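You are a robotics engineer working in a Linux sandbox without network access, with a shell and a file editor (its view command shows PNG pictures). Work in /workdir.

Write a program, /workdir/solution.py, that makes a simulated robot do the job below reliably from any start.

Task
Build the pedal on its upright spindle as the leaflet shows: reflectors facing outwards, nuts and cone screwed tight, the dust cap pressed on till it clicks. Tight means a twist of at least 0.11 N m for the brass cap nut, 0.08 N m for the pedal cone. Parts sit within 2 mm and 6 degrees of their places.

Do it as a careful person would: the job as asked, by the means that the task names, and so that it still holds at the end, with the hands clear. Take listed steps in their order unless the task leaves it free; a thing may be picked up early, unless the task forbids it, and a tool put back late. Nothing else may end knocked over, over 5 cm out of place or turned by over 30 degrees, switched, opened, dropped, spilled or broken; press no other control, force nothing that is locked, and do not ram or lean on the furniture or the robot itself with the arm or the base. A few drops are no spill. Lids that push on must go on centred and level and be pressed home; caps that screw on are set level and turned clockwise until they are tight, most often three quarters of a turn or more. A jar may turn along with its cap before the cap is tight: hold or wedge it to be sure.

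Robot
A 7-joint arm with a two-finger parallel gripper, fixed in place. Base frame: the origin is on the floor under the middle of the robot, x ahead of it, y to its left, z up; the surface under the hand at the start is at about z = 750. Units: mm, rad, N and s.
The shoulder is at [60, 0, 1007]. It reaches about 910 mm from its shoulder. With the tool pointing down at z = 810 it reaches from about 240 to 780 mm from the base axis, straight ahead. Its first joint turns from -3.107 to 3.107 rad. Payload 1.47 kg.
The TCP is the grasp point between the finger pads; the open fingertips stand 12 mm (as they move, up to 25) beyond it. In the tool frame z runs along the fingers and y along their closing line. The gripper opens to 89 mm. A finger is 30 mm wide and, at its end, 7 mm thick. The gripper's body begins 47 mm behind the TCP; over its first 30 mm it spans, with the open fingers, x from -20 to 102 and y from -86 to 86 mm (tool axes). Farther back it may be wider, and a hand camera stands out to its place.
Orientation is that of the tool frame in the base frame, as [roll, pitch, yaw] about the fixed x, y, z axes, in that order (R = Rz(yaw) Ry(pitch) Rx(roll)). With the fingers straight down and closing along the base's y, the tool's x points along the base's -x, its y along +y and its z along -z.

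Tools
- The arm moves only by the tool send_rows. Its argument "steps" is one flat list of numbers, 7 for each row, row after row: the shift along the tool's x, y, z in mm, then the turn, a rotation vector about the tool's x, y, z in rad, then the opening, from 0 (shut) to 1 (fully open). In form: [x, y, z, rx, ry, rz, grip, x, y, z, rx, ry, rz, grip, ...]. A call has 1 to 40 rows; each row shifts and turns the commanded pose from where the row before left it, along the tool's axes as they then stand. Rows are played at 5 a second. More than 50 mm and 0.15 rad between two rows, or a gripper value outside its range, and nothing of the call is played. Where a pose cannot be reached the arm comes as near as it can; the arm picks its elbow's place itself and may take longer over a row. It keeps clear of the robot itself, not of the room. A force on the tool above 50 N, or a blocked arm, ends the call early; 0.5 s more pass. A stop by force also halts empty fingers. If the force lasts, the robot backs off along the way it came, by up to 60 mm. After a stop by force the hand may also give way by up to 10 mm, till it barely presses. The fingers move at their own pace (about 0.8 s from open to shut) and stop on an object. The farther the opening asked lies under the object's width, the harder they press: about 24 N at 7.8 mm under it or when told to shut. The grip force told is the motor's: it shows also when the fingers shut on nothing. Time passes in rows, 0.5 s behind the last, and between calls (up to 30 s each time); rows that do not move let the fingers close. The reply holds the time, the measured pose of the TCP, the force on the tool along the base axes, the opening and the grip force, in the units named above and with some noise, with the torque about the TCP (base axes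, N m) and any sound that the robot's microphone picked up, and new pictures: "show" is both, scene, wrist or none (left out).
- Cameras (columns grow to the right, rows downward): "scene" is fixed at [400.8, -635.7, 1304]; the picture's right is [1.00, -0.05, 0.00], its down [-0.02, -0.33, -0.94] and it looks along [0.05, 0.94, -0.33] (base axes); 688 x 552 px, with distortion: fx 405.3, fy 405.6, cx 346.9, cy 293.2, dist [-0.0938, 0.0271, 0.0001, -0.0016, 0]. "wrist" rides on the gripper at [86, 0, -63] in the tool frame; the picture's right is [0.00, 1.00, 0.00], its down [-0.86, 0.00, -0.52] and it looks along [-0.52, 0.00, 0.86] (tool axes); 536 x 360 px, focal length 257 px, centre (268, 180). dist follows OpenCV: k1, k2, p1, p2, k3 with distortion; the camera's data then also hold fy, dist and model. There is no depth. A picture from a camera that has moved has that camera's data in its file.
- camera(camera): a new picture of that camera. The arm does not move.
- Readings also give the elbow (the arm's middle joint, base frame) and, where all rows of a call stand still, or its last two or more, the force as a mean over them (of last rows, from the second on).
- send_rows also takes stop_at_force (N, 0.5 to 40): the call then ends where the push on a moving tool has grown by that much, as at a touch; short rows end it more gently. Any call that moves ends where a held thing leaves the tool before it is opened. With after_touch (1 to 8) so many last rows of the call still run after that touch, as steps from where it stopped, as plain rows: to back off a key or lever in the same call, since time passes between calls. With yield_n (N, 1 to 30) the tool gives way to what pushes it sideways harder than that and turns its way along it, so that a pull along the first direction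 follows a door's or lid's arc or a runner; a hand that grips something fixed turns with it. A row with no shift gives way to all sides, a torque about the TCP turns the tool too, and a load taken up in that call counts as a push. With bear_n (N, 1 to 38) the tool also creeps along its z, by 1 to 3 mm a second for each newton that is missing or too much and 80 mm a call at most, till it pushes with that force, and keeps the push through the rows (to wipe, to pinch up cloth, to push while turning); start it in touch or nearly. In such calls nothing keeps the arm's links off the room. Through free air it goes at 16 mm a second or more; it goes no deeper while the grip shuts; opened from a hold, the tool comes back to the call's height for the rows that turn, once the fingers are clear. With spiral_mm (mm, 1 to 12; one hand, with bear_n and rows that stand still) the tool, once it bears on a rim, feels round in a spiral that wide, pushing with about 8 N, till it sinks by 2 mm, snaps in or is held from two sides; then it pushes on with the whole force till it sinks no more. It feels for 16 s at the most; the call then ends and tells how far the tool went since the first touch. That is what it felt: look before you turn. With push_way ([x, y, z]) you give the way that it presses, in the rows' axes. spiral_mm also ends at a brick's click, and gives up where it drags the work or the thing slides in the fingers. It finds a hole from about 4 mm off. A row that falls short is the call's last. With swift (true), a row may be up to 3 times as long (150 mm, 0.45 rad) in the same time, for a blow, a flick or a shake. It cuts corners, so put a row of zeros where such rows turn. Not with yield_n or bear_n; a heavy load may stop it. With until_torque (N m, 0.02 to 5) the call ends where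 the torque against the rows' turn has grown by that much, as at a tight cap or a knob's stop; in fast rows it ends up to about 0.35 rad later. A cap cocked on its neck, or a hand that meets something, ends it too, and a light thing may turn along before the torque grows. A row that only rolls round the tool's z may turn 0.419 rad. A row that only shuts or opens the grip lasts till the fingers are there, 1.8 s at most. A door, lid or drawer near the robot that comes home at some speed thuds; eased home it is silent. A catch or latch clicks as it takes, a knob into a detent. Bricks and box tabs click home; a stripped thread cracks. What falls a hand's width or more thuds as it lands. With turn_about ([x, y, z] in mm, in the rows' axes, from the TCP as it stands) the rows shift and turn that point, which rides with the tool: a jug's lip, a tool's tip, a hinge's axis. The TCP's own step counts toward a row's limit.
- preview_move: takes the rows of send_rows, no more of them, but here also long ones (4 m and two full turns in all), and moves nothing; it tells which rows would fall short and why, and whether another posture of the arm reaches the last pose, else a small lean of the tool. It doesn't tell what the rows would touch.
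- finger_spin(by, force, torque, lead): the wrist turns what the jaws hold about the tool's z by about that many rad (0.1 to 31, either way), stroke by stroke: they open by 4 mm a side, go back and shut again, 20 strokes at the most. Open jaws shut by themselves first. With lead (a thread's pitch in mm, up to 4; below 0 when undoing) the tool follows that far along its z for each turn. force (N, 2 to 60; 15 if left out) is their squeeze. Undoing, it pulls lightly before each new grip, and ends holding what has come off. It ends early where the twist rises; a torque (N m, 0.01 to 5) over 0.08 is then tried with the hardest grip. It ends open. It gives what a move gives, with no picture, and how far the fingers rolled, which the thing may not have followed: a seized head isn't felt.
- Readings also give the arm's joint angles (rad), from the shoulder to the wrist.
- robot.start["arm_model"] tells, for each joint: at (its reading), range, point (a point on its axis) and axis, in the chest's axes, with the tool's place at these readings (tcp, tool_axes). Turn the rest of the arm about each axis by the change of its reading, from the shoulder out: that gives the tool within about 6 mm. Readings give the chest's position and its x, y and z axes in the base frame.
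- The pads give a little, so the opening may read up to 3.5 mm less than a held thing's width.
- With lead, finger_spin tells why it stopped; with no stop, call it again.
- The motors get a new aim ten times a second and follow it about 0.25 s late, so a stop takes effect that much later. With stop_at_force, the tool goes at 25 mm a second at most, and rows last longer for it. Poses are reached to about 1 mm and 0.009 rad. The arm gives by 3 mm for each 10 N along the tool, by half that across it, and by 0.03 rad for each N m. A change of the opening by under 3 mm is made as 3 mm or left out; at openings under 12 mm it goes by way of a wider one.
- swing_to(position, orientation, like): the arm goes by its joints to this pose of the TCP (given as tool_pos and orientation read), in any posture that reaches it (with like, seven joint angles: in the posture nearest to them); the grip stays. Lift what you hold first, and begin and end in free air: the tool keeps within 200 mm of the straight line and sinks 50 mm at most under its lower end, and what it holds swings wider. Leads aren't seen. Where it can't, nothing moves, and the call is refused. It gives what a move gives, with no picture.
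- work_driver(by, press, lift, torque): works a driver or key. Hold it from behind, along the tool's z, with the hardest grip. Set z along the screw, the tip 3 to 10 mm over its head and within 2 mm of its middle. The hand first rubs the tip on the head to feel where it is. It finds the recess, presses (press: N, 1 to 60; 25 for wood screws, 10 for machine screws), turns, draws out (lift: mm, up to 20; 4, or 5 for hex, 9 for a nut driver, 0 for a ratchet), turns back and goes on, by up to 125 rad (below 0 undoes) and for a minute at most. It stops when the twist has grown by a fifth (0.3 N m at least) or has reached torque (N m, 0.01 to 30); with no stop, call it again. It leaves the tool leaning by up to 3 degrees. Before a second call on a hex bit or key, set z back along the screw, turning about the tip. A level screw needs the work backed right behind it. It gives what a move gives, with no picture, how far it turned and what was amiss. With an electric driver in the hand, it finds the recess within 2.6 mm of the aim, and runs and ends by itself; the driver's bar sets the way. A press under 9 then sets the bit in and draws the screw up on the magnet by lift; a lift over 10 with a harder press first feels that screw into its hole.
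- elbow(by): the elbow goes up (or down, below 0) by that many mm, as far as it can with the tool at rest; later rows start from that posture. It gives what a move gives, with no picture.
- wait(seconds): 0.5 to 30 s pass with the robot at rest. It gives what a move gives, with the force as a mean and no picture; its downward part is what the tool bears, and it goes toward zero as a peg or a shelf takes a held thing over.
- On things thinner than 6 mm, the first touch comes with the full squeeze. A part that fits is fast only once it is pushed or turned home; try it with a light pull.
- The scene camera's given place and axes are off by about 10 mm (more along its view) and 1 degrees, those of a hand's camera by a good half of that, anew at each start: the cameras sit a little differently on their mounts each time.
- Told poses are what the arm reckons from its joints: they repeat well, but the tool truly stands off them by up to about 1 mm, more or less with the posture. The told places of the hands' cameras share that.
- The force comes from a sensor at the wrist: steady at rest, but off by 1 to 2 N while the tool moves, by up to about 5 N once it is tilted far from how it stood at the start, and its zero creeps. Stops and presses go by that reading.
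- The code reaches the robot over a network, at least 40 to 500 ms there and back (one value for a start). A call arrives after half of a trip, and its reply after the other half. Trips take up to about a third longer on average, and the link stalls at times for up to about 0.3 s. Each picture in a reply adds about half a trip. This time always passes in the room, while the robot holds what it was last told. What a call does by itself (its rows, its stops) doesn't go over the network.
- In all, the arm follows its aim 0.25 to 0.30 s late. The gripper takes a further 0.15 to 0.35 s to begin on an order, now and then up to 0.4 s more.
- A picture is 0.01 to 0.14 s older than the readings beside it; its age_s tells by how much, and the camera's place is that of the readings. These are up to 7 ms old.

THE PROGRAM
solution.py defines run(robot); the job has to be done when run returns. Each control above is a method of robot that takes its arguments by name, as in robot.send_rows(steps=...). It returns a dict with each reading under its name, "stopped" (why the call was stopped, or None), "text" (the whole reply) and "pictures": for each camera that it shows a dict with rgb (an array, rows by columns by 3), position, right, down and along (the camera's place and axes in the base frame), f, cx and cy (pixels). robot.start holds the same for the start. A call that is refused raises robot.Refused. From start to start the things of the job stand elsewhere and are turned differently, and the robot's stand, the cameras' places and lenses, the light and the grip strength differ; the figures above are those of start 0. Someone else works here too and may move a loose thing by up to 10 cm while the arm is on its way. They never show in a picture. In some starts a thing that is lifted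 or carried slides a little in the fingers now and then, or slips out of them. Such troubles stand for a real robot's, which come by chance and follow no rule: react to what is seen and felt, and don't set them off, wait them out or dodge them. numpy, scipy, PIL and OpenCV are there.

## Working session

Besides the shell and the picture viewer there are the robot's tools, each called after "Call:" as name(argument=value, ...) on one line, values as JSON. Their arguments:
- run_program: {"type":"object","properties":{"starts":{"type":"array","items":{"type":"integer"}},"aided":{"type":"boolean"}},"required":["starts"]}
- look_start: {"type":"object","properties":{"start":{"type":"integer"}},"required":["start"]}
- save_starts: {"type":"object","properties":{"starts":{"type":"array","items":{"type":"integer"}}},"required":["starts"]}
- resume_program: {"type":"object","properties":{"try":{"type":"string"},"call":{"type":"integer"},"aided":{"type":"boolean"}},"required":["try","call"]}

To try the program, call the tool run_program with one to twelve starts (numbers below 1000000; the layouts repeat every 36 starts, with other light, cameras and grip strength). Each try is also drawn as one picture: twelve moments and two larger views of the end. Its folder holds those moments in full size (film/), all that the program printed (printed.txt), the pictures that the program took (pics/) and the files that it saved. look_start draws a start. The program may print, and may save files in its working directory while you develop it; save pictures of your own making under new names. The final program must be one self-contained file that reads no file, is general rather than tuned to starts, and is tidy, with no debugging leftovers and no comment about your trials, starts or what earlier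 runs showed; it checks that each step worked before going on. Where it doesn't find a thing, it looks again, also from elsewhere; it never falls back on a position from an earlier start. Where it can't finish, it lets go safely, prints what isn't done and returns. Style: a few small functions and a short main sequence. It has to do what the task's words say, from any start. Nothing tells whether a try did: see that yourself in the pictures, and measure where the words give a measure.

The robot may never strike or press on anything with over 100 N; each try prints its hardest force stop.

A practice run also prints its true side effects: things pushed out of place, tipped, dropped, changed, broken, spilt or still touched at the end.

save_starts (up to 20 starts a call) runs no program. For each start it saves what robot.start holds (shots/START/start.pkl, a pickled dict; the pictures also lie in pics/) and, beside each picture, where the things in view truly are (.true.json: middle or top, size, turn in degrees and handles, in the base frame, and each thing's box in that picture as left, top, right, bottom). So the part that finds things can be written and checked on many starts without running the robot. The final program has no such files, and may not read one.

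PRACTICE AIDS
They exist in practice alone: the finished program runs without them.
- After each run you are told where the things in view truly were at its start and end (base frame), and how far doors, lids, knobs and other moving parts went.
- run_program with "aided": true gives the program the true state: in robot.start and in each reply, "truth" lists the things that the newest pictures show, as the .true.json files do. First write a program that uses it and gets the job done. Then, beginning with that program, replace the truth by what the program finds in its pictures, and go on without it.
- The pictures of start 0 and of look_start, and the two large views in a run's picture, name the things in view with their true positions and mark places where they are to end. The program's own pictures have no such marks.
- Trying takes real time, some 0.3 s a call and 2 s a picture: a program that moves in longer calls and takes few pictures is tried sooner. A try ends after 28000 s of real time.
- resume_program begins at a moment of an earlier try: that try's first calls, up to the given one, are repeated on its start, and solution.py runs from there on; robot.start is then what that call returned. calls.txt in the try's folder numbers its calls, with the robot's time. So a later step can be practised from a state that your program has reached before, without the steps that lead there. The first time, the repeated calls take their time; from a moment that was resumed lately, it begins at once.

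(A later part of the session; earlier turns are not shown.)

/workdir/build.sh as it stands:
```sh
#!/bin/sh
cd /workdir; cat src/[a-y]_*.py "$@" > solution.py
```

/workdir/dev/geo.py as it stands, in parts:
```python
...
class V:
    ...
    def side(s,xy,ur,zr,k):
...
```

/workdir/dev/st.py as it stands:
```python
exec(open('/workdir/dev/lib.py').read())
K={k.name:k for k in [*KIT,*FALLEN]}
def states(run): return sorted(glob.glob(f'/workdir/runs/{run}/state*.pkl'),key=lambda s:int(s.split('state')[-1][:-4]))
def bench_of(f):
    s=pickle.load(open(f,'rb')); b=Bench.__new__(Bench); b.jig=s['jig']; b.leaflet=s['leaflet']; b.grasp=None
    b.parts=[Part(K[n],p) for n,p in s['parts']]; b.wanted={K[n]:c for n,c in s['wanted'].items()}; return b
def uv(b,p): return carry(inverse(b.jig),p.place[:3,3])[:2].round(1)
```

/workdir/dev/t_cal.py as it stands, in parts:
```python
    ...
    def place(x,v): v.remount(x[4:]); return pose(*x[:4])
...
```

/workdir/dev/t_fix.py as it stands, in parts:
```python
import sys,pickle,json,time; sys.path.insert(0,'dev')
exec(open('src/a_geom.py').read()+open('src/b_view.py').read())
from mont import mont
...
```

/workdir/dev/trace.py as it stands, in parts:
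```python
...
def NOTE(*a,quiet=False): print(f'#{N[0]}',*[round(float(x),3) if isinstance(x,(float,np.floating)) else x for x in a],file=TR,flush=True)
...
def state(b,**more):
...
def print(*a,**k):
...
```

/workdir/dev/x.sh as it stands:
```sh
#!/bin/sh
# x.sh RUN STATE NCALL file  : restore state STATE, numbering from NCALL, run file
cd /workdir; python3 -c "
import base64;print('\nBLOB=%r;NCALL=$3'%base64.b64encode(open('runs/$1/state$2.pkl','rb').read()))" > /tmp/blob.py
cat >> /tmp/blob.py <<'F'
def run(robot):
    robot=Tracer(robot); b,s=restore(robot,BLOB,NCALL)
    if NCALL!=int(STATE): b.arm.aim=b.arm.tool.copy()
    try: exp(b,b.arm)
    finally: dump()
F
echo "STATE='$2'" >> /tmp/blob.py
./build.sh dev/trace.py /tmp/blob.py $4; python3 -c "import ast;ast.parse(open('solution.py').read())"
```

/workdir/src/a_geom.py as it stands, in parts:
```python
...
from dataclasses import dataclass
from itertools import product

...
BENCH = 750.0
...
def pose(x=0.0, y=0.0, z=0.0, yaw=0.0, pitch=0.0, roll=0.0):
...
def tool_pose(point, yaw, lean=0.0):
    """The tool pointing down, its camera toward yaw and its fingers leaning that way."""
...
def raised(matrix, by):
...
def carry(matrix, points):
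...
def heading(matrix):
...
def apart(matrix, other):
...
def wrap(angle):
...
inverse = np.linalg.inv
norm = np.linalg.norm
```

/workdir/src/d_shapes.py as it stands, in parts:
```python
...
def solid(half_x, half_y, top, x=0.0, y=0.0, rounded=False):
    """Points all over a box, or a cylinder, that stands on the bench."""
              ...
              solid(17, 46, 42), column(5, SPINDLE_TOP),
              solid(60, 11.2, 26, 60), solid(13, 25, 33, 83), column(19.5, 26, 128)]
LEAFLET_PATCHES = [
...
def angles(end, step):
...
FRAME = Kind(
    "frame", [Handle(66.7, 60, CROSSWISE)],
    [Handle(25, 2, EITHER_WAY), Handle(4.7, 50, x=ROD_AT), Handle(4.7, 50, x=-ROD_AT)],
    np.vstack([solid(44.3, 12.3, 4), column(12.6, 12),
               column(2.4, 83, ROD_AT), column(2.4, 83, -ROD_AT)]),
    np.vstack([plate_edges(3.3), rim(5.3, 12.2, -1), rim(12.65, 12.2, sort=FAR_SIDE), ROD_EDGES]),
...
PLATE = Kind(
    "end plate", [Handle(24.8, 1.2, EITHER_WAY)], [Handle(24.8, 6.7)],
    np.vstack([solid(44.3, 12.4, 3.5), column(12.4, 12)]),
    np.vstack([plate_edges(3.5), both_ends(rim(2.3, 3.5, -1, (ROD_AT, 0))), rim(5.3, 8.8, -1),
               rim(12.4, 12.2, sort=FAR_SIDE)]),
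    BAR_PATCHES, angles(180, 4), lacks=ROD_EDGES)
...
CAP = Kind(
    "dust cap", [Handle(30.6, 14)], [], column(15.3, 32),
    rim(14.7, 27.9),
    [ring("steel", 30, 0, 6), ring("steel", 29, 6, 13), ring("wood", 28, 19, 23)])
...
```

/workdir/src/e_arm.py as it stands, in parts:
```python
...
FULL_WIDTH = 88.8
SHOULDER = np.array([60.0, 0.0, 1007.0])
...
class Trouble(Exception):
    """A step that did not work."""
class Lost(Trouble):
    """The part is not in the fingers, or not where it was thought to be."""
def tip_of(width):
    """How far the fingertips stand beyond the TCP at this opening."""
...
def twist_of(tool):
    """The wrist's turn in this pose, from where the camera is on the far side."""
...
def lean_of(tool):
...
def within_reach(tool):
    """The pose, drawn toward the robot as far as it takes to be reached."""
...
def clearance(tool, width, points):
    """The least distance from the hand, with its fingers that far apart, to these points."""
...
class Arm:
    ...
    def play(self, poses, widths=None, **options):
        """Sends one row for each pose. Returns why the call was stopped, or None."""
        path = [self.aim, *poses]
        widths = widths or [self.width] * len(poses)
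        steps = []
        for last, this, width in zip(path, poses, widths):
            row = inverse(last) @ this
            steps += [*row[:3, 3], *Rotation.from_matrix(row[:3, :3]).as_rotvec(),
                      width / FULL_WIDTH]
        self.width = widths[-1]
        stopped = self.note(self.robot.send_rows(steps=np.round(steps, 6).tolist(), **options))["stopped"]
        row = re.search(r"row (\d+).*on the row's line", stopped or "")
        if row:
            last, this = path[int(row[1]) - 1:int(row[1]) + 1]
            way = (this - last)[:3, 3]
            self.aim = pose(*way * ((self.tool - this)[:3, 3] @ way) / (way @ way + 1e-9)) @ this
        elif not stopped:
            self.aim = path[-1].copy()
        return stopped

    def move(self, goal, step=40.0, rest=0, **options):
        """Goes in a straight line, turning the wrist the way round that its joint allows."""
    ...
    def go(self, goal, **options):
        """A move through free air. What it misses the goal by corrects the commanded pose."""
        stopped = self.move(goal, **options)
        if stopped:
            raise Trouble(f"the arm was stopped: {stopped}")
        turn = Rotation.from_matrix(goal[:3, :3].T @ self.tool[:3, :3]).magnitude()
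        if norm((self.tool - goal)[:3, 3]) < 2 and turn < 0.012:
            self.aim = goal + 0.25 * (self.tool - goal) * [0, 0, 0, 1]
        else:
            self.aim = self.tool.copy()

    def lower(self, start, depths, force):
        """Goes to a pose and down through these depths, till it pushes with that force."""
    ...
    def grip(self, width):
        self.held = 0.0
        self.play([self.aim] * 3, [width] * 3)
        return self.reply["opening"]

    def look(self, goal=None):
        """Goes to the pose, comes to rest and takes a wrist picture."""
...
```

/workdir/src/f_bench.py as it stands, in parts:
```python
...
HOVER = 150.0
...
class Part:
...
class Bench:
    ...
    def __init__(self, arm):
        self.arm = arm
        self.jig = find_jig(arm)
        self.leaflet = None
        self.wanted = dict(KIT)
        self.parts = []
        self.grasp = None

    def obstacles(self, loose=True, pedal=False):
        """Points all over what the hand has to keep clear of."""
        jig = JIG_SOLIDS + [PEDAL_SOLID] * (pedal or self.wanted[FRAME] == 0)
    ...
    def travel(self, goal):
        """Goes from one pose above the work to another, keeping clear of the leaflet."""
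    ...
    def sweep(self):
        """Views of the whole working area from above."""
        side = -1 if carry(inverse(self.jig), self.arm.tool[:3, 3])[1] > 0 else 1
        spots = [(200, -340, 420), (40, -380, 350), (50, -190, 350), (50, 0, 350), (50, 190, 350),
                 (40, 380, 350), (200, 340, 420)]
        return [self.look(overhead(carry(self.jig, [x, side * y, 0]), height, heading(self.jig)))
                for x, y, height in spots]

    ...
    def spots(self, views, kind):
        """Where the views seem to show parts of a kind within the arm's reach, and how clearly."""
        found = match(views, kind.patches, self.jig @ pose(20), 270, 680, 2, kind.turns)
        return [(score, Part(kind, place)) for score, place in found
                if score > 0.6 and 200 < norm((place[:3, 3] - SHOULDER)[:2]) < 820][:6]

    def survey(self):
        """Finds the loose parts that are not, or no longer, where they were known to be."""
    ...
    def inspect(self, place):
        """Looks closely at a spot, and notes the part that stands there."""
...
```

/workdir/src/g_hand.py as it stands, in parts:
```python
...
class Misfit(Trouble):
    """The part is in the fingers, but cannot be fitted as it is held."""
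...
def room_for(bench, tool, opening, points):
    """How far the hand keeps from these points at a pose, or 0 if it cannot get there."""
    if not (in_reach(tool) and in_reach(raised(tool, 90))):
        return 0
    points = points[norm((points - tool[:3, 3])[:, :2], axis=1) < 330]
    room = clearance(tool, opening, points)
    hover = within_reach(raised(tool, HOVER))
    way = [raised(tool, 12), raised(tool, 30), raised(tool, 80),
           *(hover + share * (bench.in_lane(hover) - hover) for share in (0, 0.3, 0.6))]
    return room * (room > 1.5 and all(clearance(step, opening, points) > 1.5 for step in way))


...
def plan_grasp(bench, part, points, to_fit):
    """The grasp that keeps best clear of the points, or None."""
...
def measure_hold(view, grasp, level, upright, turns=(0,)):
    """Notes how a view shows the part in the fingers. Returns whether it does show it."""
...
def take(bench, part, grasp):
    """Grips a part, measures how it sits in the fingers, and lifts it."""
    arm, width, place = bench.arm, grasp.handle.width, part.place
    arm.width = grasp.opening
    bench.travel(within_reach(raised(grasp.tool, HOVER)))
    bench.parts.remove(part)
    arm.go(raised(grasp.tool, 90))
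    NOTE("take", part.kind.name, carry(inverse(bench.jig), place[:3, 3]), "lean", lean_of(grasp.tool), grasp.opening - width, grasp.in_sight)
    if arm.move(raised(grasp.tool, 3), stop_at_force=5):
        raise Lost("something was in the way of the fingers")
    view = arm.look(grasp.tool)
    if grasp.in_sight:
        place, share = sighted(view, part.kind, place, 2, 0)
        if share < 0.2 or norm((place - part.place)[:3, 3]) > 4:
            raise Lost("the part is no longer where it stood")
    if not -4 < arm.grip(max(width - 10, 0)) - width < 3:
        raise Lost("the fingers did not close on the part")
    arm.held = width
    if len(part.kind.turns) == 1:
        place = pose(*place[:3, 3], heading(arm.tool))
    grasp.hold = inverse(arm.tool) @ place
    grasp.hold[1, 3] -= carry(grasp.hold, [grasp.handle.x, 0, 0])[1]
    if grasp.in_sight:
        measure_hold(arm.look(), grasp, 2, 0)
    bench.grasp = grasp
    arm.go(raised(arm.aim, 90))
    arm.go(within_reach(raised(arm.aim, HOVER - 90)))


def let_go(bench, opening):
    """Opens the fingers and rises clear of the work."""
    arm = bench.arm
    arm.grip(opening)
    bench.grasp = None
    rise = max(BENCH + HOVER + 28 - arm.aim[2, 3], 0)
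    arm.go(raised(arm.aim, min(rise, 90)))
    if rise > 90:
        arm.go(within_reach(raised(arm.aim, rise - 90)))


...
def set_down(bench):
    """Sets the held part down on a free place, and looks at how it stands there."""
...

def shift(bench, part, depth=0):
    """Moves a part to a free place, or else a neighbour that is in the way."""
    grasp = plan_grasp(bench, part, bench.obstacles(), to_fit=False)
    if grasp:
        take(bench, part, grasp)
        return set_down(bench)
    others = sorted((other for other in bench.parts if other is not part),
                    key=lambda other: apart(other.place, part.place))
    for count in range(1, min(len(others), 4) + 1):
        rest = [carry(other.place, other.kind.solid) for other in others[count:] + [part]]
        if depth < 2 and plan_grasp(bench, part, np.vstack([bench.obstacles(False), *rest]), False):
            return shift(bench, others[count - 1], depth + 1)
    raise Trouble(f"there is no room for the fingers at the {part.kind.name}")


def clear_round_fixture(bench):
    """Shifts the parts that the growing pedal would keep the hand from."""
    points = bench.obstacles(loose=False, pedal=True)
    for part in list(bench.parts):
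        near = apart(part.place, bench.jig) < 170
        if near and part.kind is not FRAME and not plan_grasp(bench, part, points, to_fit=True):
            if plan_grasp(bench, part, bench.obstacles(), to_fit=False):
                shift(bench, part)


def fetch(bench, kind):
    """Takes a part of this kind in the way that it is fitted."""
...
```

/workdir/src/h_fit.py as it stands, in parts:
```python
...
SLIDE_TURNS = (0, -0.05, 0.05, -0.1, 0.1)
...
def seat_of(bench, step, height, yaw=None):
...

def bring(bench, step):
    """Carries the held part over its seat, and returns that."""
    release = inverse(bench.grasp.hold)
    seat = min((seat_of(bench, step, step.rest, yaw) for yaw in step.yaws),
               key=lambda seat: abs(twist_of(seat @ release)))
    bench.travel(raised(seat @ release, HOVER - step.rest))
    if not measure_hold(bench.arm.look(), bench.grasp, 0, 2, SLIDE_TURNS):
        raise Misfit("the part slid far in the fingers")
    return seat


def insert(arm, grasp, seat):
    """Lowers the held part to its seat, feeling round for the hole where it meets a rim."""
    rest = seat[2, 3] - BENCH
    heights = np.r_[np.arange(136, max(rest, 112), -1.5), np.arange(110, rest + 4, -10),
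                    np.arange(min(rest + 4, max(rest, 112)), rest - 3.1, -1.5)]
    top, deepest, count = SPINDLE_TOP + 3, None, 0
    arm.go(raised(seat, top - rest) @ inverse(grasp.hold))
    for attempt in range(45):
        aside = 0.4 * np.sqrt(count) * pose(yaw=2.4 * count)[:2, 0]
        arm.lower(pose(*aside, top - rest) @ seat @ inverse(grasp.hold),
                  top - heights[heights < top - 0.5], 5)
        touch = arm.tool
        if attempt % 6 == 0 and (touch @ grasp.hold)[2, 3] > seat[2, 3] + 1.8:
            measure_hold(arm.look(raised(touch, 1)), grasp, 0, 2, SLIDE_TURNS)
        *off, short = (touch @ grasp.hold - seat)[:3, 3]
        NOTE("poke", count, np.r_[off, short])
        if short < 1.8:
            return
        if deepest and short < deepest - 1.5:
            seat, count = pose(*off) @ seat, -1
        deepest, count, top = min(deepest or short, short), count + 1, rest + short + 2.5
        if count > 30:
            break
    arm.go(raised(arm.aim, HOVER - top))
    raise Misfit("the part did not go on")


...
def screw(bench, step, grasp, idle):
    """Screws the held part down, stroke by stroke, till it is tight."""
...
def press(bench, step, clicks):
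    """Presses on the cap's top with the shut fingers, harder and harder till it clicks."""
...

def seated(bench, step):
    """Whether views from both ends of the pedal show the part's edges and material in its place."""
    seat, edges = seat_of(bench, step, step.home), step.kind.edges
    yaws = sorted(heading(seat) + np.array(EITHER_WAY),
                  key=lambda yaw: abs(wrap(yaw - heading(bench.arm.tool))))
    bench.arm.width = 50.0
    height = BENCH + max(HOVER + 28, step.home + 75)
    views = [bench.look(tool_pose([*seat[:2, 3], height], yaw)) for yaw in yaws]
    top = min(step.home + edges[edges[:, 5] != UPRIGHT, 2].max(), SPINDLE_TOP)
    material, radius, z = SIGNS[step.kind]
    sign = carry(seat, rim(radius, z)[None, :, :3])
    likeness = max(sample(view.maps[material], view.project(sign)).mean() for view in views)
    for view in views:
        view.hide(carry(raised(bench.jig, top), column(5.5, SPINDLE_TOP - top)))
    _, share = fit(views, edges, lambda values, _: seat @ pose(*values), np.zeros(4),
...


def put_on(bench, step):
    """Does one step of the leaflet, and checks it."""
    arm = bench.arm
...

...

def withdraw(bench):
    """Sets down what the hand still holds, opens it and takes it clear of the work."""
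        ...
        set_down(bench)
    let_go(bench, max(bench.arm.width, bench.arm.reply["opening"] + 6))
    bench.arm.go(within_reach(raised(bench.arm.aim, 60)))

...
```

```bash
cd /workdir && grep -h "left the tool" runs/036_*/trace.txt runs/040_*/trace.txt | grep -v "^#" | sed 's/ r[0-9]* / /; s/F \[.*heard/ heard/; s/F \[.*stopped in/ /' | cut -c1-130; python3 - <<'F'
def sub(p,pairs):
    s=open(p).read()
    for a,b in pairs:
        assert s.count(a)==1,(p,a,s.count(a))
        s=s.replace(a,b)
    open(p,'w').write(s)
open('dev/sub.py','w').write('''def sub(p,pairs):
    s=open(p).read()
    for a,b in pairs:
        assert s.count(a)==1,(p,a,s.count(a))
        s=s.replace(a,b)
    open(p,'w').write(s)
''')
sub('src/d_shapes.py',[('solid(13, 25, 33, 83), column','solid(12, 23, 15, 83), solid(8, 23, 32, 83), column')])
sub('src/e_arm.py',[
('''        """Sends one row for each pose. Returns why the call was stopped, or None."""''','''        """Sends one row for each pose. Returns why the call was stopped, or None.

        What the tool misses the last pose by corrects the commanded pose, so that it cannot drift.
        """'''),
('''            self.aim = path[-1].copy()
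''','''            self.aim = path[-1] + 0.3 * (self.tool - path[-1]) * [0, 0, 0, 1]
'''),
('''        """A move through free air. What it misses the goal by corrects the commanded pose."""''','''        """A move through free air."""'''),
('''        if norm((self.tool - goal)[:3, 3]) < 2 and turn < 0.012:
            self.aim = goal + 0.25 * (self.tool - goal) * [0, 0, 0, 1]
        else:
            self.aim = self.tool.copy()
''','''        if norm((self.tool - goal)[:3, 3]) > 2 or turn > 0.012:
            self.aim = self.tool.copy()
'''),
])
sub('src/f_bench.py',[('< 820][:6]','< 920][:6]'),
('''        self.grasp = None

    def obstacles''','''        self.grasp = None
        self.askew = cycle((0, 0.6, -0.6))

    def obstacles'''),
('''        """Views of the whole working area from above."""
''','''        """Views of the whole working area from above, each time from another side."""
        yaw = heading(self.jig) + next(self.askew)
'''),
('''height, heading(self.jig)))
                for x, y, height in spots]''','''height, yaw))
                for x, y, height in spots]'''),
])
sub('src/a_geom.py',[('from itertools import product','from itertools import cycle, product')])
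sub('dev/trace.py',[("b.grasp=None\n","b.grasp=None; b.askew=cycle((0,.6,-.6))\n")])
sub('src/g_hand.py',[
('''def let_go(bench, opening):
    """Opens the fingers and rises clear of the work."""
    arm = bench.arm
    arm.grip(opening)
''','''def let_go(bench, opening=0):
    """Opens the fingers, at least till they are free, and rises clear of the work."""
    arm = bench.arm
    arm.grip(min(max(opening, arm.reply["opening"] + 6 * (arm.reply["gripper_force"] > 4)), FULL_WIDTH))
'''),
('''def shift(bench, part, depth=0):
    """Moves a part to a free place, or else a neighbour that is in the way."""''','''def drag(bench, part):
    """Draws a part out of a corner, with the shut fingertips on its top."""
    arm, top = bench.arm, carry(part.place, [0, 0, part.kind.solid[:, 2].max()])
    bench.parts.remove(part)
    points = bench.obstacles()
    low = points[points[:, 2] < top[2] + 25, :2]
    way = max((pose(yaw=yaw)[:3, 0] for yaw in angles(360, 15)), key=lambda way: sum(
        np.log(norm(low - (top + far * way)[:2], axis=1).min() + 1) for far in (4, 8, 16, 32, 48)))
    tools = [tool_pose(top + ahead * way, yaw) @ pose(z=-tip_of(0))
             for ahead in (0, 3, 6) for yaw in angles(360, 15)]
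    room, tool = max(((min(room_for(bench, pose(*far * way) @ tool, 0, points) for far in (0, 20, 40))
                       - 0.5 * norm((tool[:3, 3] - top)[:2]) - 0.3 * abs(twist_of(tool)), tool)
                      for tool in tools), key=lambda item: item[0])
    NOTE("drag", part.kind.name, bench.jig[:3, :3].T @ way, room, wrap(heading(tool) - heading(bench.jig)), carry(inverse(tool), top))
    if room <= 0:
        raise Trouble(f"there is no room for the fingers at the {part.kind.name}")
    arm.width = 0.0
    bench.travel(within_reach(raised(tool, HOVER)))
    arm.go(raised(tool, 90))
    arm.lower(raised(tool, 90), np.r_[np.arange(10, 85, 10), np.arange(85, 94)], 2)
    arm.move(pose(*40 * way) @ arm.aim, step=4, bear_n=4)
    arm.aim = arm.tool.copy()
    let_go(bench)
    bench.inspect(pose(*34 * way) @ part.place)


def shift(bench, part, depth=0):
    """Moves a part to a free place, or else a neighbour that is in the way."""'''),
('''    raise Trouble(f"there is no room for the fingers at the {part.kind.name}")


def clear_round''','''    return drag(bench, part)


def clear_round'''),
('''    points = bench.obstacles(loose=False, pedal=True)
    for part in list(bench.parts):
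        near = apart(part.place, bench.jig) < 170
        if near and part.kind is not FRAME and not plan_grasp(bench, part, points, to_fit=True):
            if plan_grasp(bench, part, bench.obstacles(), to_fit=False):
                shift(bench, part)
''','''    points = bench.obstacles(loose=False, pedal=True)
    for _ in range(12):
        hemmed = [part for part in bench.parts if apart(part.place, bench.jig) < 170
                  and part.kind is not FRAME and not plan_grasp(bench, part, points, to_fit=True)]
        if not hemmed:
            break
        shift(bench, hemmed[0])
'''),
])
F
cat > dev/t_x.py <<'F'
exec(open('/workdir/dev/st.py').read())
def show(b,p):
    t=time.time()
    for fit_ in (True,False):
        g=plan_grasp(b,p,b.obstacles(),fit_)
        print(p.kind.name,uv(b,p),round(norm((p.place[:3,3]-SHOULDER)[:2])),fit_,g and (round(lean_of(g.tool),2),round(np.degrees(wrap(heading(g.tool)-heading(b.jig)))),g.opening-g.handle.width,g.handle.z,round(room_for(b,g.tool,g.opening,b.obstacles()),1)),round(time.time()-t,1))
for run in ('040_start52','040_start54'):
    b=bench_of(states(run)[1]); show(b,min(b.parts,key=lambda p:norm(abs(uv(b,p))-[54,25])))
for run,xy,yaw in (('040_start53',(767,-430),118),('040_start60',(898,132),-152),('040_start60',(920,132),-152)):
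    b=bench_of(states(run)[-1]); b.parts=[p for p in b.parts if p.kind is not PLATE]+[Part(PLATE,pose(*xy,BENCH,np.radians(yaw)))]; show(b,b.parts[-1])
F
python3 dev/t_x.py
```

```text
246 travel<bring<put_on 9  t506.5 [ 10.3  91.6 218.4] y-0.90  heard: thud | stopped in row 5: the held thing left the tool; the co
189 lower<insert<put_on 7 {'stop_at_force': 5} t394.8 [ -2.2   0.8 117.4] y-0.00   row 4: the held thing left the tool; the comman
178 travel<bring<put_on 6  t403.9 [-21.8 171.9 229. ] y-0.76  heard: thud | stopped in row 1: the held thing left the tool; the co
217 travel<bring<put_on 17  t625.4 [-42.7  47.3 219. ] y-0.58  heard: thud | stopped in row 10: the held thing left the tool; the 
308 take<fetch<put_on 2  t875.5 [-138.1 -105.   176.7] y-1.65  heard: thud | stopped in row 2: the held thing left the tool; the c
172 set_down<shift<clear_round_fixture 2  t424.8 [ 33.8 229.9 159. ] y-0.01  heard: thud | stopped in row 2: the held thing left t
314 let_go<persist<run 1  t797.1 [ -4.8  41.2 177.2] y-1.38   row 1: the held thing left the tool; the commanded pose is 
173 take<fetch<put_on 3  t428.8 [-128.2  347.8  150.8] y1.05   row 3: the held thing left the tool; the commanded pose is 
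169 take<fetch<put_on 2  t390.8 [ 87.   66.  218.2] y0.32   row 2: the held thing left the tool; the commanded pose is 
cap nut [53.8 25.3] 461 True None 1.0
cap nut [53.8 25.3] 461 False (np.float64(0.0), 105, 8.0, 6.7, np.float64(1.6)) 26.5
ball cage [55.3 24. ] 613 True None 1.0
ball cage [55.3 24. ] 613 False None 14.9
end plate [ 226.3 -300.8] 827 True None 0.0
end plate [ 226.3 -300.8] 827 False (np.float64(0.6), -47, 13.999999999999996, 6.7, np.float64(6.9)) 0.1
end plate [ 186.5 -411.9] 848 True None 0.0
end plate [ 186.5 -411.9] 848 False (np.float64(0.8), -17, 13.999999999999996, 1.2, np.float64(7.0)) 0.1
end plate [ 202.  -427.5] 870 True None 0.0
end plate [ 202.  -427.5] 870 False None 0.1
```

```bash
cd /workdir && python3 - <<'F'
exec(open('dev/sub.py').read())
sub('src/g_hand.py',[('room * (room > 1.5 and all(clearance(step, opening, points) > 1.5 for step in way))','room * (room > 2 and all(clearance(step, opening, points) > 2 for step in way))'),
('''    if not -4 < arm.grip(max(width - 10, 0)) - width < 3:
        raise Lost("the fingers did not close on the part")
    arm.held = width
''','''    arm.hold(width)
''')])
sub('src/e_arm.py',[('''        return self.reply["opening"]

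''','''
    def hold(self, width):
        """Closes the fingers on a part of this width."""
        self.grip(max(width - 10, 0))
        if not -4 < self.reply["opening"] - width < 3:
            raise Lost("the fingers did not close on the part")
        self.held = width

''')])
s=open('src/h_fit.py').read()
a=s.index('def bring('); b=s.index('def insert(')
s=s[:a]+'''def bring(bench, seat):
    """Carries the held part over its seat, and looks at how it sits in the fingers by then."""
    bench.travel(raised(seat @ inverse(bench.grasp.hold), BENCH + HOVER - seat[2, 3]))
    if not measure_hold(bench.arm.look(), bench.grasp, 0, 2, SLIDE_TURNS):
        raise Misfit("the part slid far in the fingers")


'''+s[b:]
a=s.index('def put_on('); b=s.index('def withdraw(')
s=s[:a]+'''def place(bench, step, grasp):
    """Puts the held part on its seat. One that slips and lands there is gripped again."""
    arm, release = bench.arm, inverse(grasp.hold)
    seat = min((seat_of(bench, step, step.rest, yaw) for yaw in step.yaws),
               key=lambda seat: abs(twist_of(seat @ release)))
    try:
        bring(bench, seat)
        insert(arm, grasp, seat)
    except Lost:
        let_go(bench, grasp.opening)
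        if not seated(bench, step, step.rest if step.torque else step.home):
            raise
        if step.torque:
            arm.width = grasp.opening
            bench.travel(raised(seat @ release, 40))
            arm.go(seat @ release)
            arm.hold(grasp.handle.width)
    bench.grasp = None


def put_on(bench, step):
    """Does one step of the leaflet, and checks it."""
    arm = bench.arm
    fetch(bench, step.kind)
    grasp, clicks, idle = bench.grasp, arm.clicks, np.r_[arm.force, arm.reply["ft_torque"][2]]
    place(bench, step, grasp)
    if step.torque:
        screw(bench, step, grasp, idle)
    let_go(bench)
    if step.kind is CAP:
        press(bench, step, clicks)
    if not seated(bench, step, step.home):
        raise Lost(f"the {step.name} is not in its place")
    bench.wanted[step.kind] -= 1


def persist(bench, action, *arguments):
    """Does something, and tries again where a part went astray or sat badly in the fingers."""
    lost = False
    for _ in range(7):
        try:
            if lost:
                let_go(bench)
                bench.survey()
                lost = False
            if bench.grasp:
                set_down(bench)
            return action(bench, *arguments)
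        except Misfit as trouble:
            print(f"Taking the part anew: {trouble}.")
        except Lost as trouble:
            print(f"Looking again: {trouble}.")
            lost = True
    raise Trouble("too many attempts failed")


'''+s[b:]
open('src/h_fit.py','w').write(s)
sub('src/h_fit.py',[('''def seated(bench, step):''','''def seated(bench, step, height):'''),
('''    seat, edges = seat_of(bench, step, step.home), step.kind.edges''','''    seat, edges = seat_of(bench, step, height), step.kind.edges'''),
('''    height = BENCH + max(HOVER + 28, step.home + 75)
    views = [bench.look(tool_pose([*seat[:2, 3], height], yaw)) for yaw in yaws]
    top = min(step.home + edges''','''    above = *seat[:2, 3], BENCH + max(HOVER + 28, height + 75)
    views = [bench.look(tool_pose(above, yaw)) for yaw in yaws]
    top = min(height + edges'''),
('''    let_go(bench, max(bench.arm.width, bench.arm.reply["opening"] + 6))
''','''    let_go(bench)
'''),
('def place(bench','def seat_part(bench'),('    place(bench, step, grasp)','    seat_part(bench, step, grasp)')])
F
grep -n "def \|place" src/h_fit.py | grep -n "place" | head; ls runs/040_start54/state* runs/040_start52/state*; cat dev/run_from.py; cat > dev/exp.py <<'F'
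def exp(b,arm):
    p=min(b.parts,key=lambda p:norm(abs(carry(inverse(b.jig),p.place[:3,3])[:2])-[54,25]))
    drag(b,p); state(b,step=1)
    print([(p.kind.name,carry(inverse(b.jig),p.place[:3,3])[:2].round().tolist()) for p in b.parts])
F
```

```text
10:151:    """Whether views from both ends of the pedal show the part's edges and material in its place."""
13:202:        raise Lost(f"the {step.name} is not in its place")
runs/040_start52/state107.pkl
runs/040_start52/state127.pkl
runs/040_start52/state167.pkl
runs/040_start52/state185.pkl
runs/040_start52/state204.pkl
runs/040_start52/state223.pkl
runs/040_start52/state245.pkl
runs/040_start52/state318.pkl
runs/040_start54/state104.pkl
runs/040_start54/state123.pkl
runs/040_start54/state143.pkl
runs/040_start54/state163.pkl
runs/040_start54/state181.pkl
runs/040_start54/state199.pkl
runs/040_start54/state217.pkl
runs/040_start54/state335.pkl
runs/040_start54/state399.pkl

def run(robot):
    robot=Tracer(robot); b,s=restore(robot,BLOB,NCALL)
    for p in b.parts: p.place[2,3]=b.jig[2,3]
    try:
        for step in STEPS[s.get('step',0):STOP]:
            MARK(b,step)
            if step.kind is FRAME: persist(b,clear_round_fixture)
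            persist(b,put_on,step)
    finally: dump()
```

```bash
cd /workdir && python3 - <<'F'
exec(open('dev/sub.py').read())
sub('src/g_hand.py',[('''    arm.grip(min(max(opening, arm.reply["opening"] + 6 * (arm.reply["gripper_force"] > 4)), FULL_WIDTH))
''','''    free = arm.reply["opening"] + 6 if arm.reply["gripper_force"] > 4 else arm.width
    arm.grip(min(max(opening, free), FULL_WIDTH))
''')])
sub('src/h_fit.py',[('''        screw(bench, step, grasp, idle)
    let_go(bench)''','''        screw(bench, step, grasp, idle)
    let_go(bench, grasp.handle.width + 6)''')])
F
dev/x.sh 040_start54 123 123 dev/exp.py
```

```text
(no output)
```

Call:
resume_program(try="040_start54", call=123)

```text
start 54: the program crashed; ended at 292 s after 0 calls; force stops 0; side effects: none; picture: runs/041_start54/film.png
truly, at the start (base frame, mm): pedal ball cage middle [465.0, 160.0, 753.0], turned -149.0 degrees; pedal frame middle [359.0, 455.0, 791.0], turned 84.0 degrees; pedal barrel middle [540.0, 442.0, 778.0], turned 4.0 degrees; rubber pedal block middle [434.0, 533.0, 783.0], turned -45.0 degrees; rubber pedal block middle [410.0, 307.0, 783.0], turned 153.0 degrees; pedal end plate middle [716.0, 239.0, 756.0], turned -2.0 degrees; pedal ball cage middle [567.0, 346.0, 753.0], turned 37.0 degrees; brass cap nut middle [463.0, 234.0, 756.0], turned 104.0 degrees; brass cap nut middle [631.0, 161.0, 756.0], turned -78.0 degrees; pedal cone middle [523.0, 158.0, 755.0], turned -4.0 degrees; pedal dust cap middle [718.0, 129.0, 766.0], turned -14.0 degrees
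truly, at the end (base frame, mm): pedal ball cage middle [544.0, 290.0, 787.0], turned 145.0 degrees; pedal frame middle [359.0, 455.0, 791.0], turned 84.0 degrees; pedal barrel middle [540.0, 442.0, 778.0], turned 4.0 degrees; rubber pedal block middle [434.0, 533.0, 783.0], turned -45.0 degrees; rubber pedal block middle [410.0, 307.0, 783.0], turned 153.0 degrees; pedal end plate middle [716.0, 239.0, 756.0], turned -2.0 degrees; pedal ball cage middle [567.0, 346.0, 753.0], turned 37.0 degrees; brass cap nut middle [463.0, 234.0, 756.0], turned 104.0 degrees; brass cap nut middle [631.0, 161.0, 756.0], turned -78.0 degrees; pedal cone middle [523.0, 158.0, 755.0], turned -4.0 degrees; pedal dust cap middle [718.0, 129.0, 766.0], turned -14.0 degrees; pedal leaflet middle [687.0, 489.0, 883.0], turned -47.0 degrees
Traceback (most recent call last):
  File "solution.py", line 1505, in run
    try: exp(b,b.arm)
         ~~~^^^^^^^^^
  File "solution.py", line 1510, in exp
    drag(b,p); state(b,step=1)
    ~~~~^^^^^
  File "solution.py", line 1147, in drag
    raise Trouble(f"there is no room for the fingers at the {part.kind.name}")
<run_path>.Trouble: there is no room for the fingers at the ball cage
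```

```bash
cd /workdir && cat runs/041_start54/trace.txt; cat > dev/t_x.py <<'F'
exec(open('/workdir/dev/st.py').read())
b=bench_of(states('040_start54')[1]); p=min(b.parts,key=lambda p:norm(abs(uv(b,p))-[54,25])); b.parts.remove(p); pts=b.obstacles()
top=carry(p.place,[0,0,7])
for w in (90,105,120):
  way=b.jig[:3,:3]@pose(yaw=np.radians(w))[:3,0]
  for ahead in (0,3,6,9):
    print(w,ahead,' '.join('%4.1f'%room_for(b,tool_pose(top+ahead*way,heading(b.jig)+y)@pose(z=-25),0,pts) for y in angles(360,15)))
F
python3 dev/t_x.py
```

```text
#123 drag ball cage [0.26 0.97 0.  ] -0.022 -0.262 [ 0.   -0.   24.26]
90 0  0.0  0.0  0.0  0.0  0.0  0.0  0.0  0.0  0.0  0.0  0.0  0.0  0.0  0.0  0.0  0.0  0.0  0.0  0.0  0.0  0.0  0.0  0.0  0.0
90 3  0.0  0.0  0.0  0.0  0.0  0.0  0.0  0.0  0.0  0.0  0.0  0.0  0.0  0.0  0.0  0.0  0.0  0.0  0.0  0.0  0.0  0.0  0.0  0.0
90 6  0.0  0.0  0.0  0.0  2.4  0.0  0.0  2.8  2.2  0.0  0.0  0.0  0.0  0.0  0.0  0.0  2.4  0.0  0.0  2.8  2.2  0.0  0.0  0.0
90 9  3.1  0.0  0.0  0.0  4.6  0.0  0.0  3.0  2.2  3.2  0.0  0.0  0.0  0.0  0.0  0.0  4.6  0.0  0.0  3.0  2.2  3.2  0.0  0.0
105 0  0.0  0.0  0.0  0.0  0.0  0.0  0.0  0.0  0.0  0.0  0.0  0.0  0.0  0.0  0.0  0.0  0.0  0.0  0.0  0.0  0.0  0.0  0.0  0.0
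105 3  0.0  0.0  0.0  0.0  0.0  0.0  0.0  0.0  0.0  0.0  0.0  0.0  0.0  0.0  0.0  0.0  0.0  0.0  0.0  0.0  0.0  0.0  0.0  0.0
105 6  2.2  0.0  0.0  0.0  2.5  0.0  0.0  2.4  2.6  2.0  0.0  0.0  0.0  0.0  0.0  0.0  2.5  0.0  0.0  2.4  2.6  2.0  0.0  0.0
105 9  4.1  0.0  0.0  0.0  5.2  0.0  0.0  2.8  4.4  3.6  0.0  0.0  0.0  0.0  0.0  0.0  5.2  0.0  0.0  2.8  4.4  3.6  0.0  0.0
120 0  0.0  0.0  0.0  0.0  0.0  0.0  0.0  0.0  0.0  0.0  0.0  0.0  0.0  0.0  0.0  0.0  0.0  0.0  0.0  0.0  0.0  0.0  0.0  0.0
120 3  0.0  0.0  0.0  0.0  0.0  0.0  0.0  0.0  0.0  0.0  0.0  0.0  0.0  0.0  0.0  0.0  0.0  0.0  0.0  0.0  0.0  0.0  0.0  0.0
120 6  3.7  0.0  0.0  0.0  0.0  0.0  0.0  0.0  0.0  0.0  0.0  0.0  0.0  0.0  0.0  0.0  0.0  0.0  0.0  0.0  0.0  0.0  0.0  0.0
120 9  5.5  0.0  0.0  0.0  4.3  0.0  0.0  0.0  2.9  0.0  0.0  0.0  0.0  0.0  0.0  0.0  4.3  0.0  0.0  0.0  2.9  0.0  0.0  0.0
```

```bash
cd /workdir && python3 - <<'F'
s=open('src/g_hand.py').read()
a=s.index('def drag('); b=s.index('def shift(')
s=s[:a]+'''def plan_drag(bench, top, points):
    """The way out of a corner for a part with this top, and the pose to press on it in."""
    low = points[points[:, 2] < top[2] + 25, :2]
    way = max((pose(yaw=yaw)[:3, 0] for yaw in angles(360, 15)), key=lambda way: sum(
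        np.log(norm(low - (top + far * way)[:2], axis=1).min() + 1) for far in (4, 8, 16, 32, 48)))
    best, best_merit = None, -np.inf
    for ahead, yaw in product((0, 3, 6, 9), angles(360, 15)):
        tool = tool_pose(top + ahead * way, yaw) @ pose(z=-tip_of(0))
        room = min(room_for(bench, pose(*far * way) @ tool, 0, points) for far in (0, 20, 40))
        merit = min(room, 4) - 0.2 * (ahead + abs(ahead * way @ tool[:3, 1]) + abs(twist_of(tool)))
        if room and merit > best_merit:
            best, best_merit = tool, merit
    return way, best


def drag(bench, part):
    """Draws a part out of a corner, with the shut fingertips on its top."""
    arm = bench.arm
    bench.parts.remove(part)
    way, tool = plan_drag(bench, carry(part.place, [0, 0, part.kind.solid[:, 2].max()]), bench.obstacles())
    if tool is None:
        raise Trouble(f"there is no room for the fingers at the {part.kind.name}")
    NOTE("drag", part.kind.name, bench.jig[:3, :3].T @ way, wrap(heading(tool) - heading(bench.jig)), carry(inverse(tool), part.place[:3, 3]))
    arm.width = 0.0
    bench.travel(within_reach(raised(tool, HOVER)))
    arm.go(raised(tool, 90))
    arm.lower(raised(tool, 90), np.r_[np.arange(10, 85, 10), np.arange(85, 94)], 2)
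    arm.move(pose(*40 * way) @ arm.aim, step=4, bear_n=4)
    arm.go(raised(arm.tool, 20))
    let_go(bench)
    bench.inspect(pose(*34 * way) @ part.place)


'''+s[b:]
open('src/g_hand.py','w').write(s)
F
dev/x.sh 040_start54 123 123 dev/exp.py
```

```text
(no output)
```

Call:
resume_program(try="040_start54", call=123)

```text
start 54: the program ran to its end; ended at 326 s after 15 calls; force stops 0; side effects: none; picture: runs/042_start54/film.png
truly, at the start (base frame, mm): pedal ball cage middle [465.0, 160.0, 753.0], turned -149.0 degrees; pedal frame middle [359.0, 455.0, 791.0], turned 84.0 degrees; pedal barrel middle [540.0, 442.0, 778.0], turned 4.0 degrees; rubber pedal block middle [434.0, 533.0, 783.0], turned -45.0 degrees; rubber pedal block middle [410.0, 307.0, 783.0], turned 153.0 degrees; pedal end plate middle [716.0, 239.0, 756.0], turned -2.0 degrees; pedal ball cage middle [567.0, 346.0, 753.0], turned 37.0 degrees; brass cap nut middle [463.0, 234.0, 756.0], turned 104.0 degrees; brass cap nut middle [631.0, 161.0, 756.0], turned -78.0 degrees; pedal cone middle [523.0, 158.0, 755.0], turned -4.0 degrees; pedal dust cap middle [718.0, 129.0, 766.0], turned -14.0 degrees
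truly, at the end (base frame, mm): pedal ball cage middle [544.0, 290.0, 787.0], turned 145.0 degrees; pedal frame middle [359.0, 455.0, 791.0], turned 84.0 degrees; pedal barrel middle [540.0, 442.0, 778.0], turned 4.0 degrees; rubber pedal block middle [434.0, 533.0, 783.0], turned -45.0 degrees; rubber pedal block middle [410.0, 307.0, 783.0], turned 153.0 degrees; pedal end plate middle [716.0, 239.0, 756.0], turned -2.0 degrees; pedal ball cage middle [550.0, 376.0, 753.0], turned 38.0 degrees; brass cap nut middle [463.0, 234.0, 756.0], turned 104.0 degrees; pedal cone middle [523.0, 158.0, 755.0], turned -4.0 degrees; pedal leaflet middle [687.0, 489.0, 883.0], turned -47.0 degrees
[138] [('dust cap', [9.0, -237.0]), ('end plate', [85.0, -157.0]), ('barrel', [104.0, 110.0]), ('cap nut', [-30.0, -152.0]), ('cap nut', [-97.0, 19.0]), ('frame', [-14.0, 248.0]), ('rubber block', [94.0, 251.0]), ('cone', [-108.0, -79.0]), ('rubber block', [-83.0, 107.0]), ('ball cage', [65.0, 57.0])]
```

```bash
cd /workdir && cut -c1-230 runs/042_start54/trace.txt | head -12; tail -n 4 runs/042_start54/trace.txt | cut -c1-200
```

```text
#123 drag ball cage [0.26 0.97 0.  ] 1.047 [-8.69  2.33 31.26]
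124 travel<drag<exp 4  t298.5 r9 [ 58.4  32.4 181.6] y1.04 F [0.1 0.1 0.2] Tz -0.01 w 0.0 22.4 
125 drag<exp<run 2  t299.5 r10 [ 58.1  32.1 121.7] y1.05 F [-0.   0.4  0.7] Tz -0.02 w 0.0 23.1 
126 lower<drag<exp 19 {'stop_at_force': 2} t305.1 r13 [58.1 32.8 31.4] y1.05 F [-0.   0.4  0.9] Tz -0.01 w 0.0 21.6 stopped in row 17: the force on the tool changed by as much as was ask
127 drag<exp<run 10 {'bear_n': 4} t307.8 r16 [68.6 70.8 31.3] y1.05 F [-0.4 -0.9  3.5] Tz -0.01 w 0.0 21.8 
128 drag<exp<run 1  t308.7 r17 [69.1 71.6 49.7] y1.05 F [-0.1  0.3  0.1] Tz -0.01 w 0.0 22.6 
129 grip<let_go<drag 3  t310.3 r18 [69.2 71.  49.9] y1.05 F [-0.3  0.1  0. ] Tz -0.01 w 6.0 0.0 
130 let_go<drag<exp 3  t311.5 r19 [ 68.3  71.1 138.6] y1.05 F [-0.   0.3 -0.6] Tz 0.0 w 6.0 0.0 
131 let_go<drag<exp 1  t312.3 r19 [ 68.9  71.2 176.2] y1.05 F [-0.1  0.1 -0.4] Tz -0.01 w 6.0 0.0 
132 travel<look<close_views 7  t314.4 r21 [ 64.4  56.3 175.9] y1.97 F [ 0.4  0.3 -0.2] Tz -0.01 w 6.0 0.0 
133 look<look<close_views 2 {'show': 'wrist'} t315.4 r22 [ 64.5  56.8 175.6] y1.96 F [-0.1  0.2  0. ] Tz -0.01 w 6.0 0.1 
134 travel<look<close_views 15  t319.1 r24 [ 64.4  56.9 175.3] y-0.14 F [-0.1  0.1 -0.1] Tz 0.0 w 6.0 0.1 
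138 look<look<close_views 2 {'show': 'wrist'} t326.1 r29 [ 63.8  56.7 174.8] y-2.24 F [ 0.1  0.2 -0.1] Tz -0.01 w 6.0 0.1 
#138 inspect [64.12 56.89  0.  ] ('ball cage', array([64.55, 56.7 ,  0.  ]), np.float64(0.0))
#138 state saved
#138 >>> [('dust cap', [9.0, -237.0]), ('end plate', [85.0, -157.0]), ('barrel', [104.0, 110.0]), ('cap nut', [-30.0, -152.0]), ('cap nut', [-97.0, 19.0]), ('frame', [-14.0, 248.0]), ('rubber block', 
```

```bash
cd /workdir && python3 - <<'F'
exec(open('dev/sub.py').read())
sub('src/g_hand.py',[('''    if tool is None:
        raise Trouble(f"there is no room''','''    if tool is None or part.kind is FRAME:
        raise Trouble(f"there is no room''')])
F
./build.sh dev/trace.py && python3 -c "import ast;ast.parse(open('solution.py').read())"
```

```text
(no output)
```

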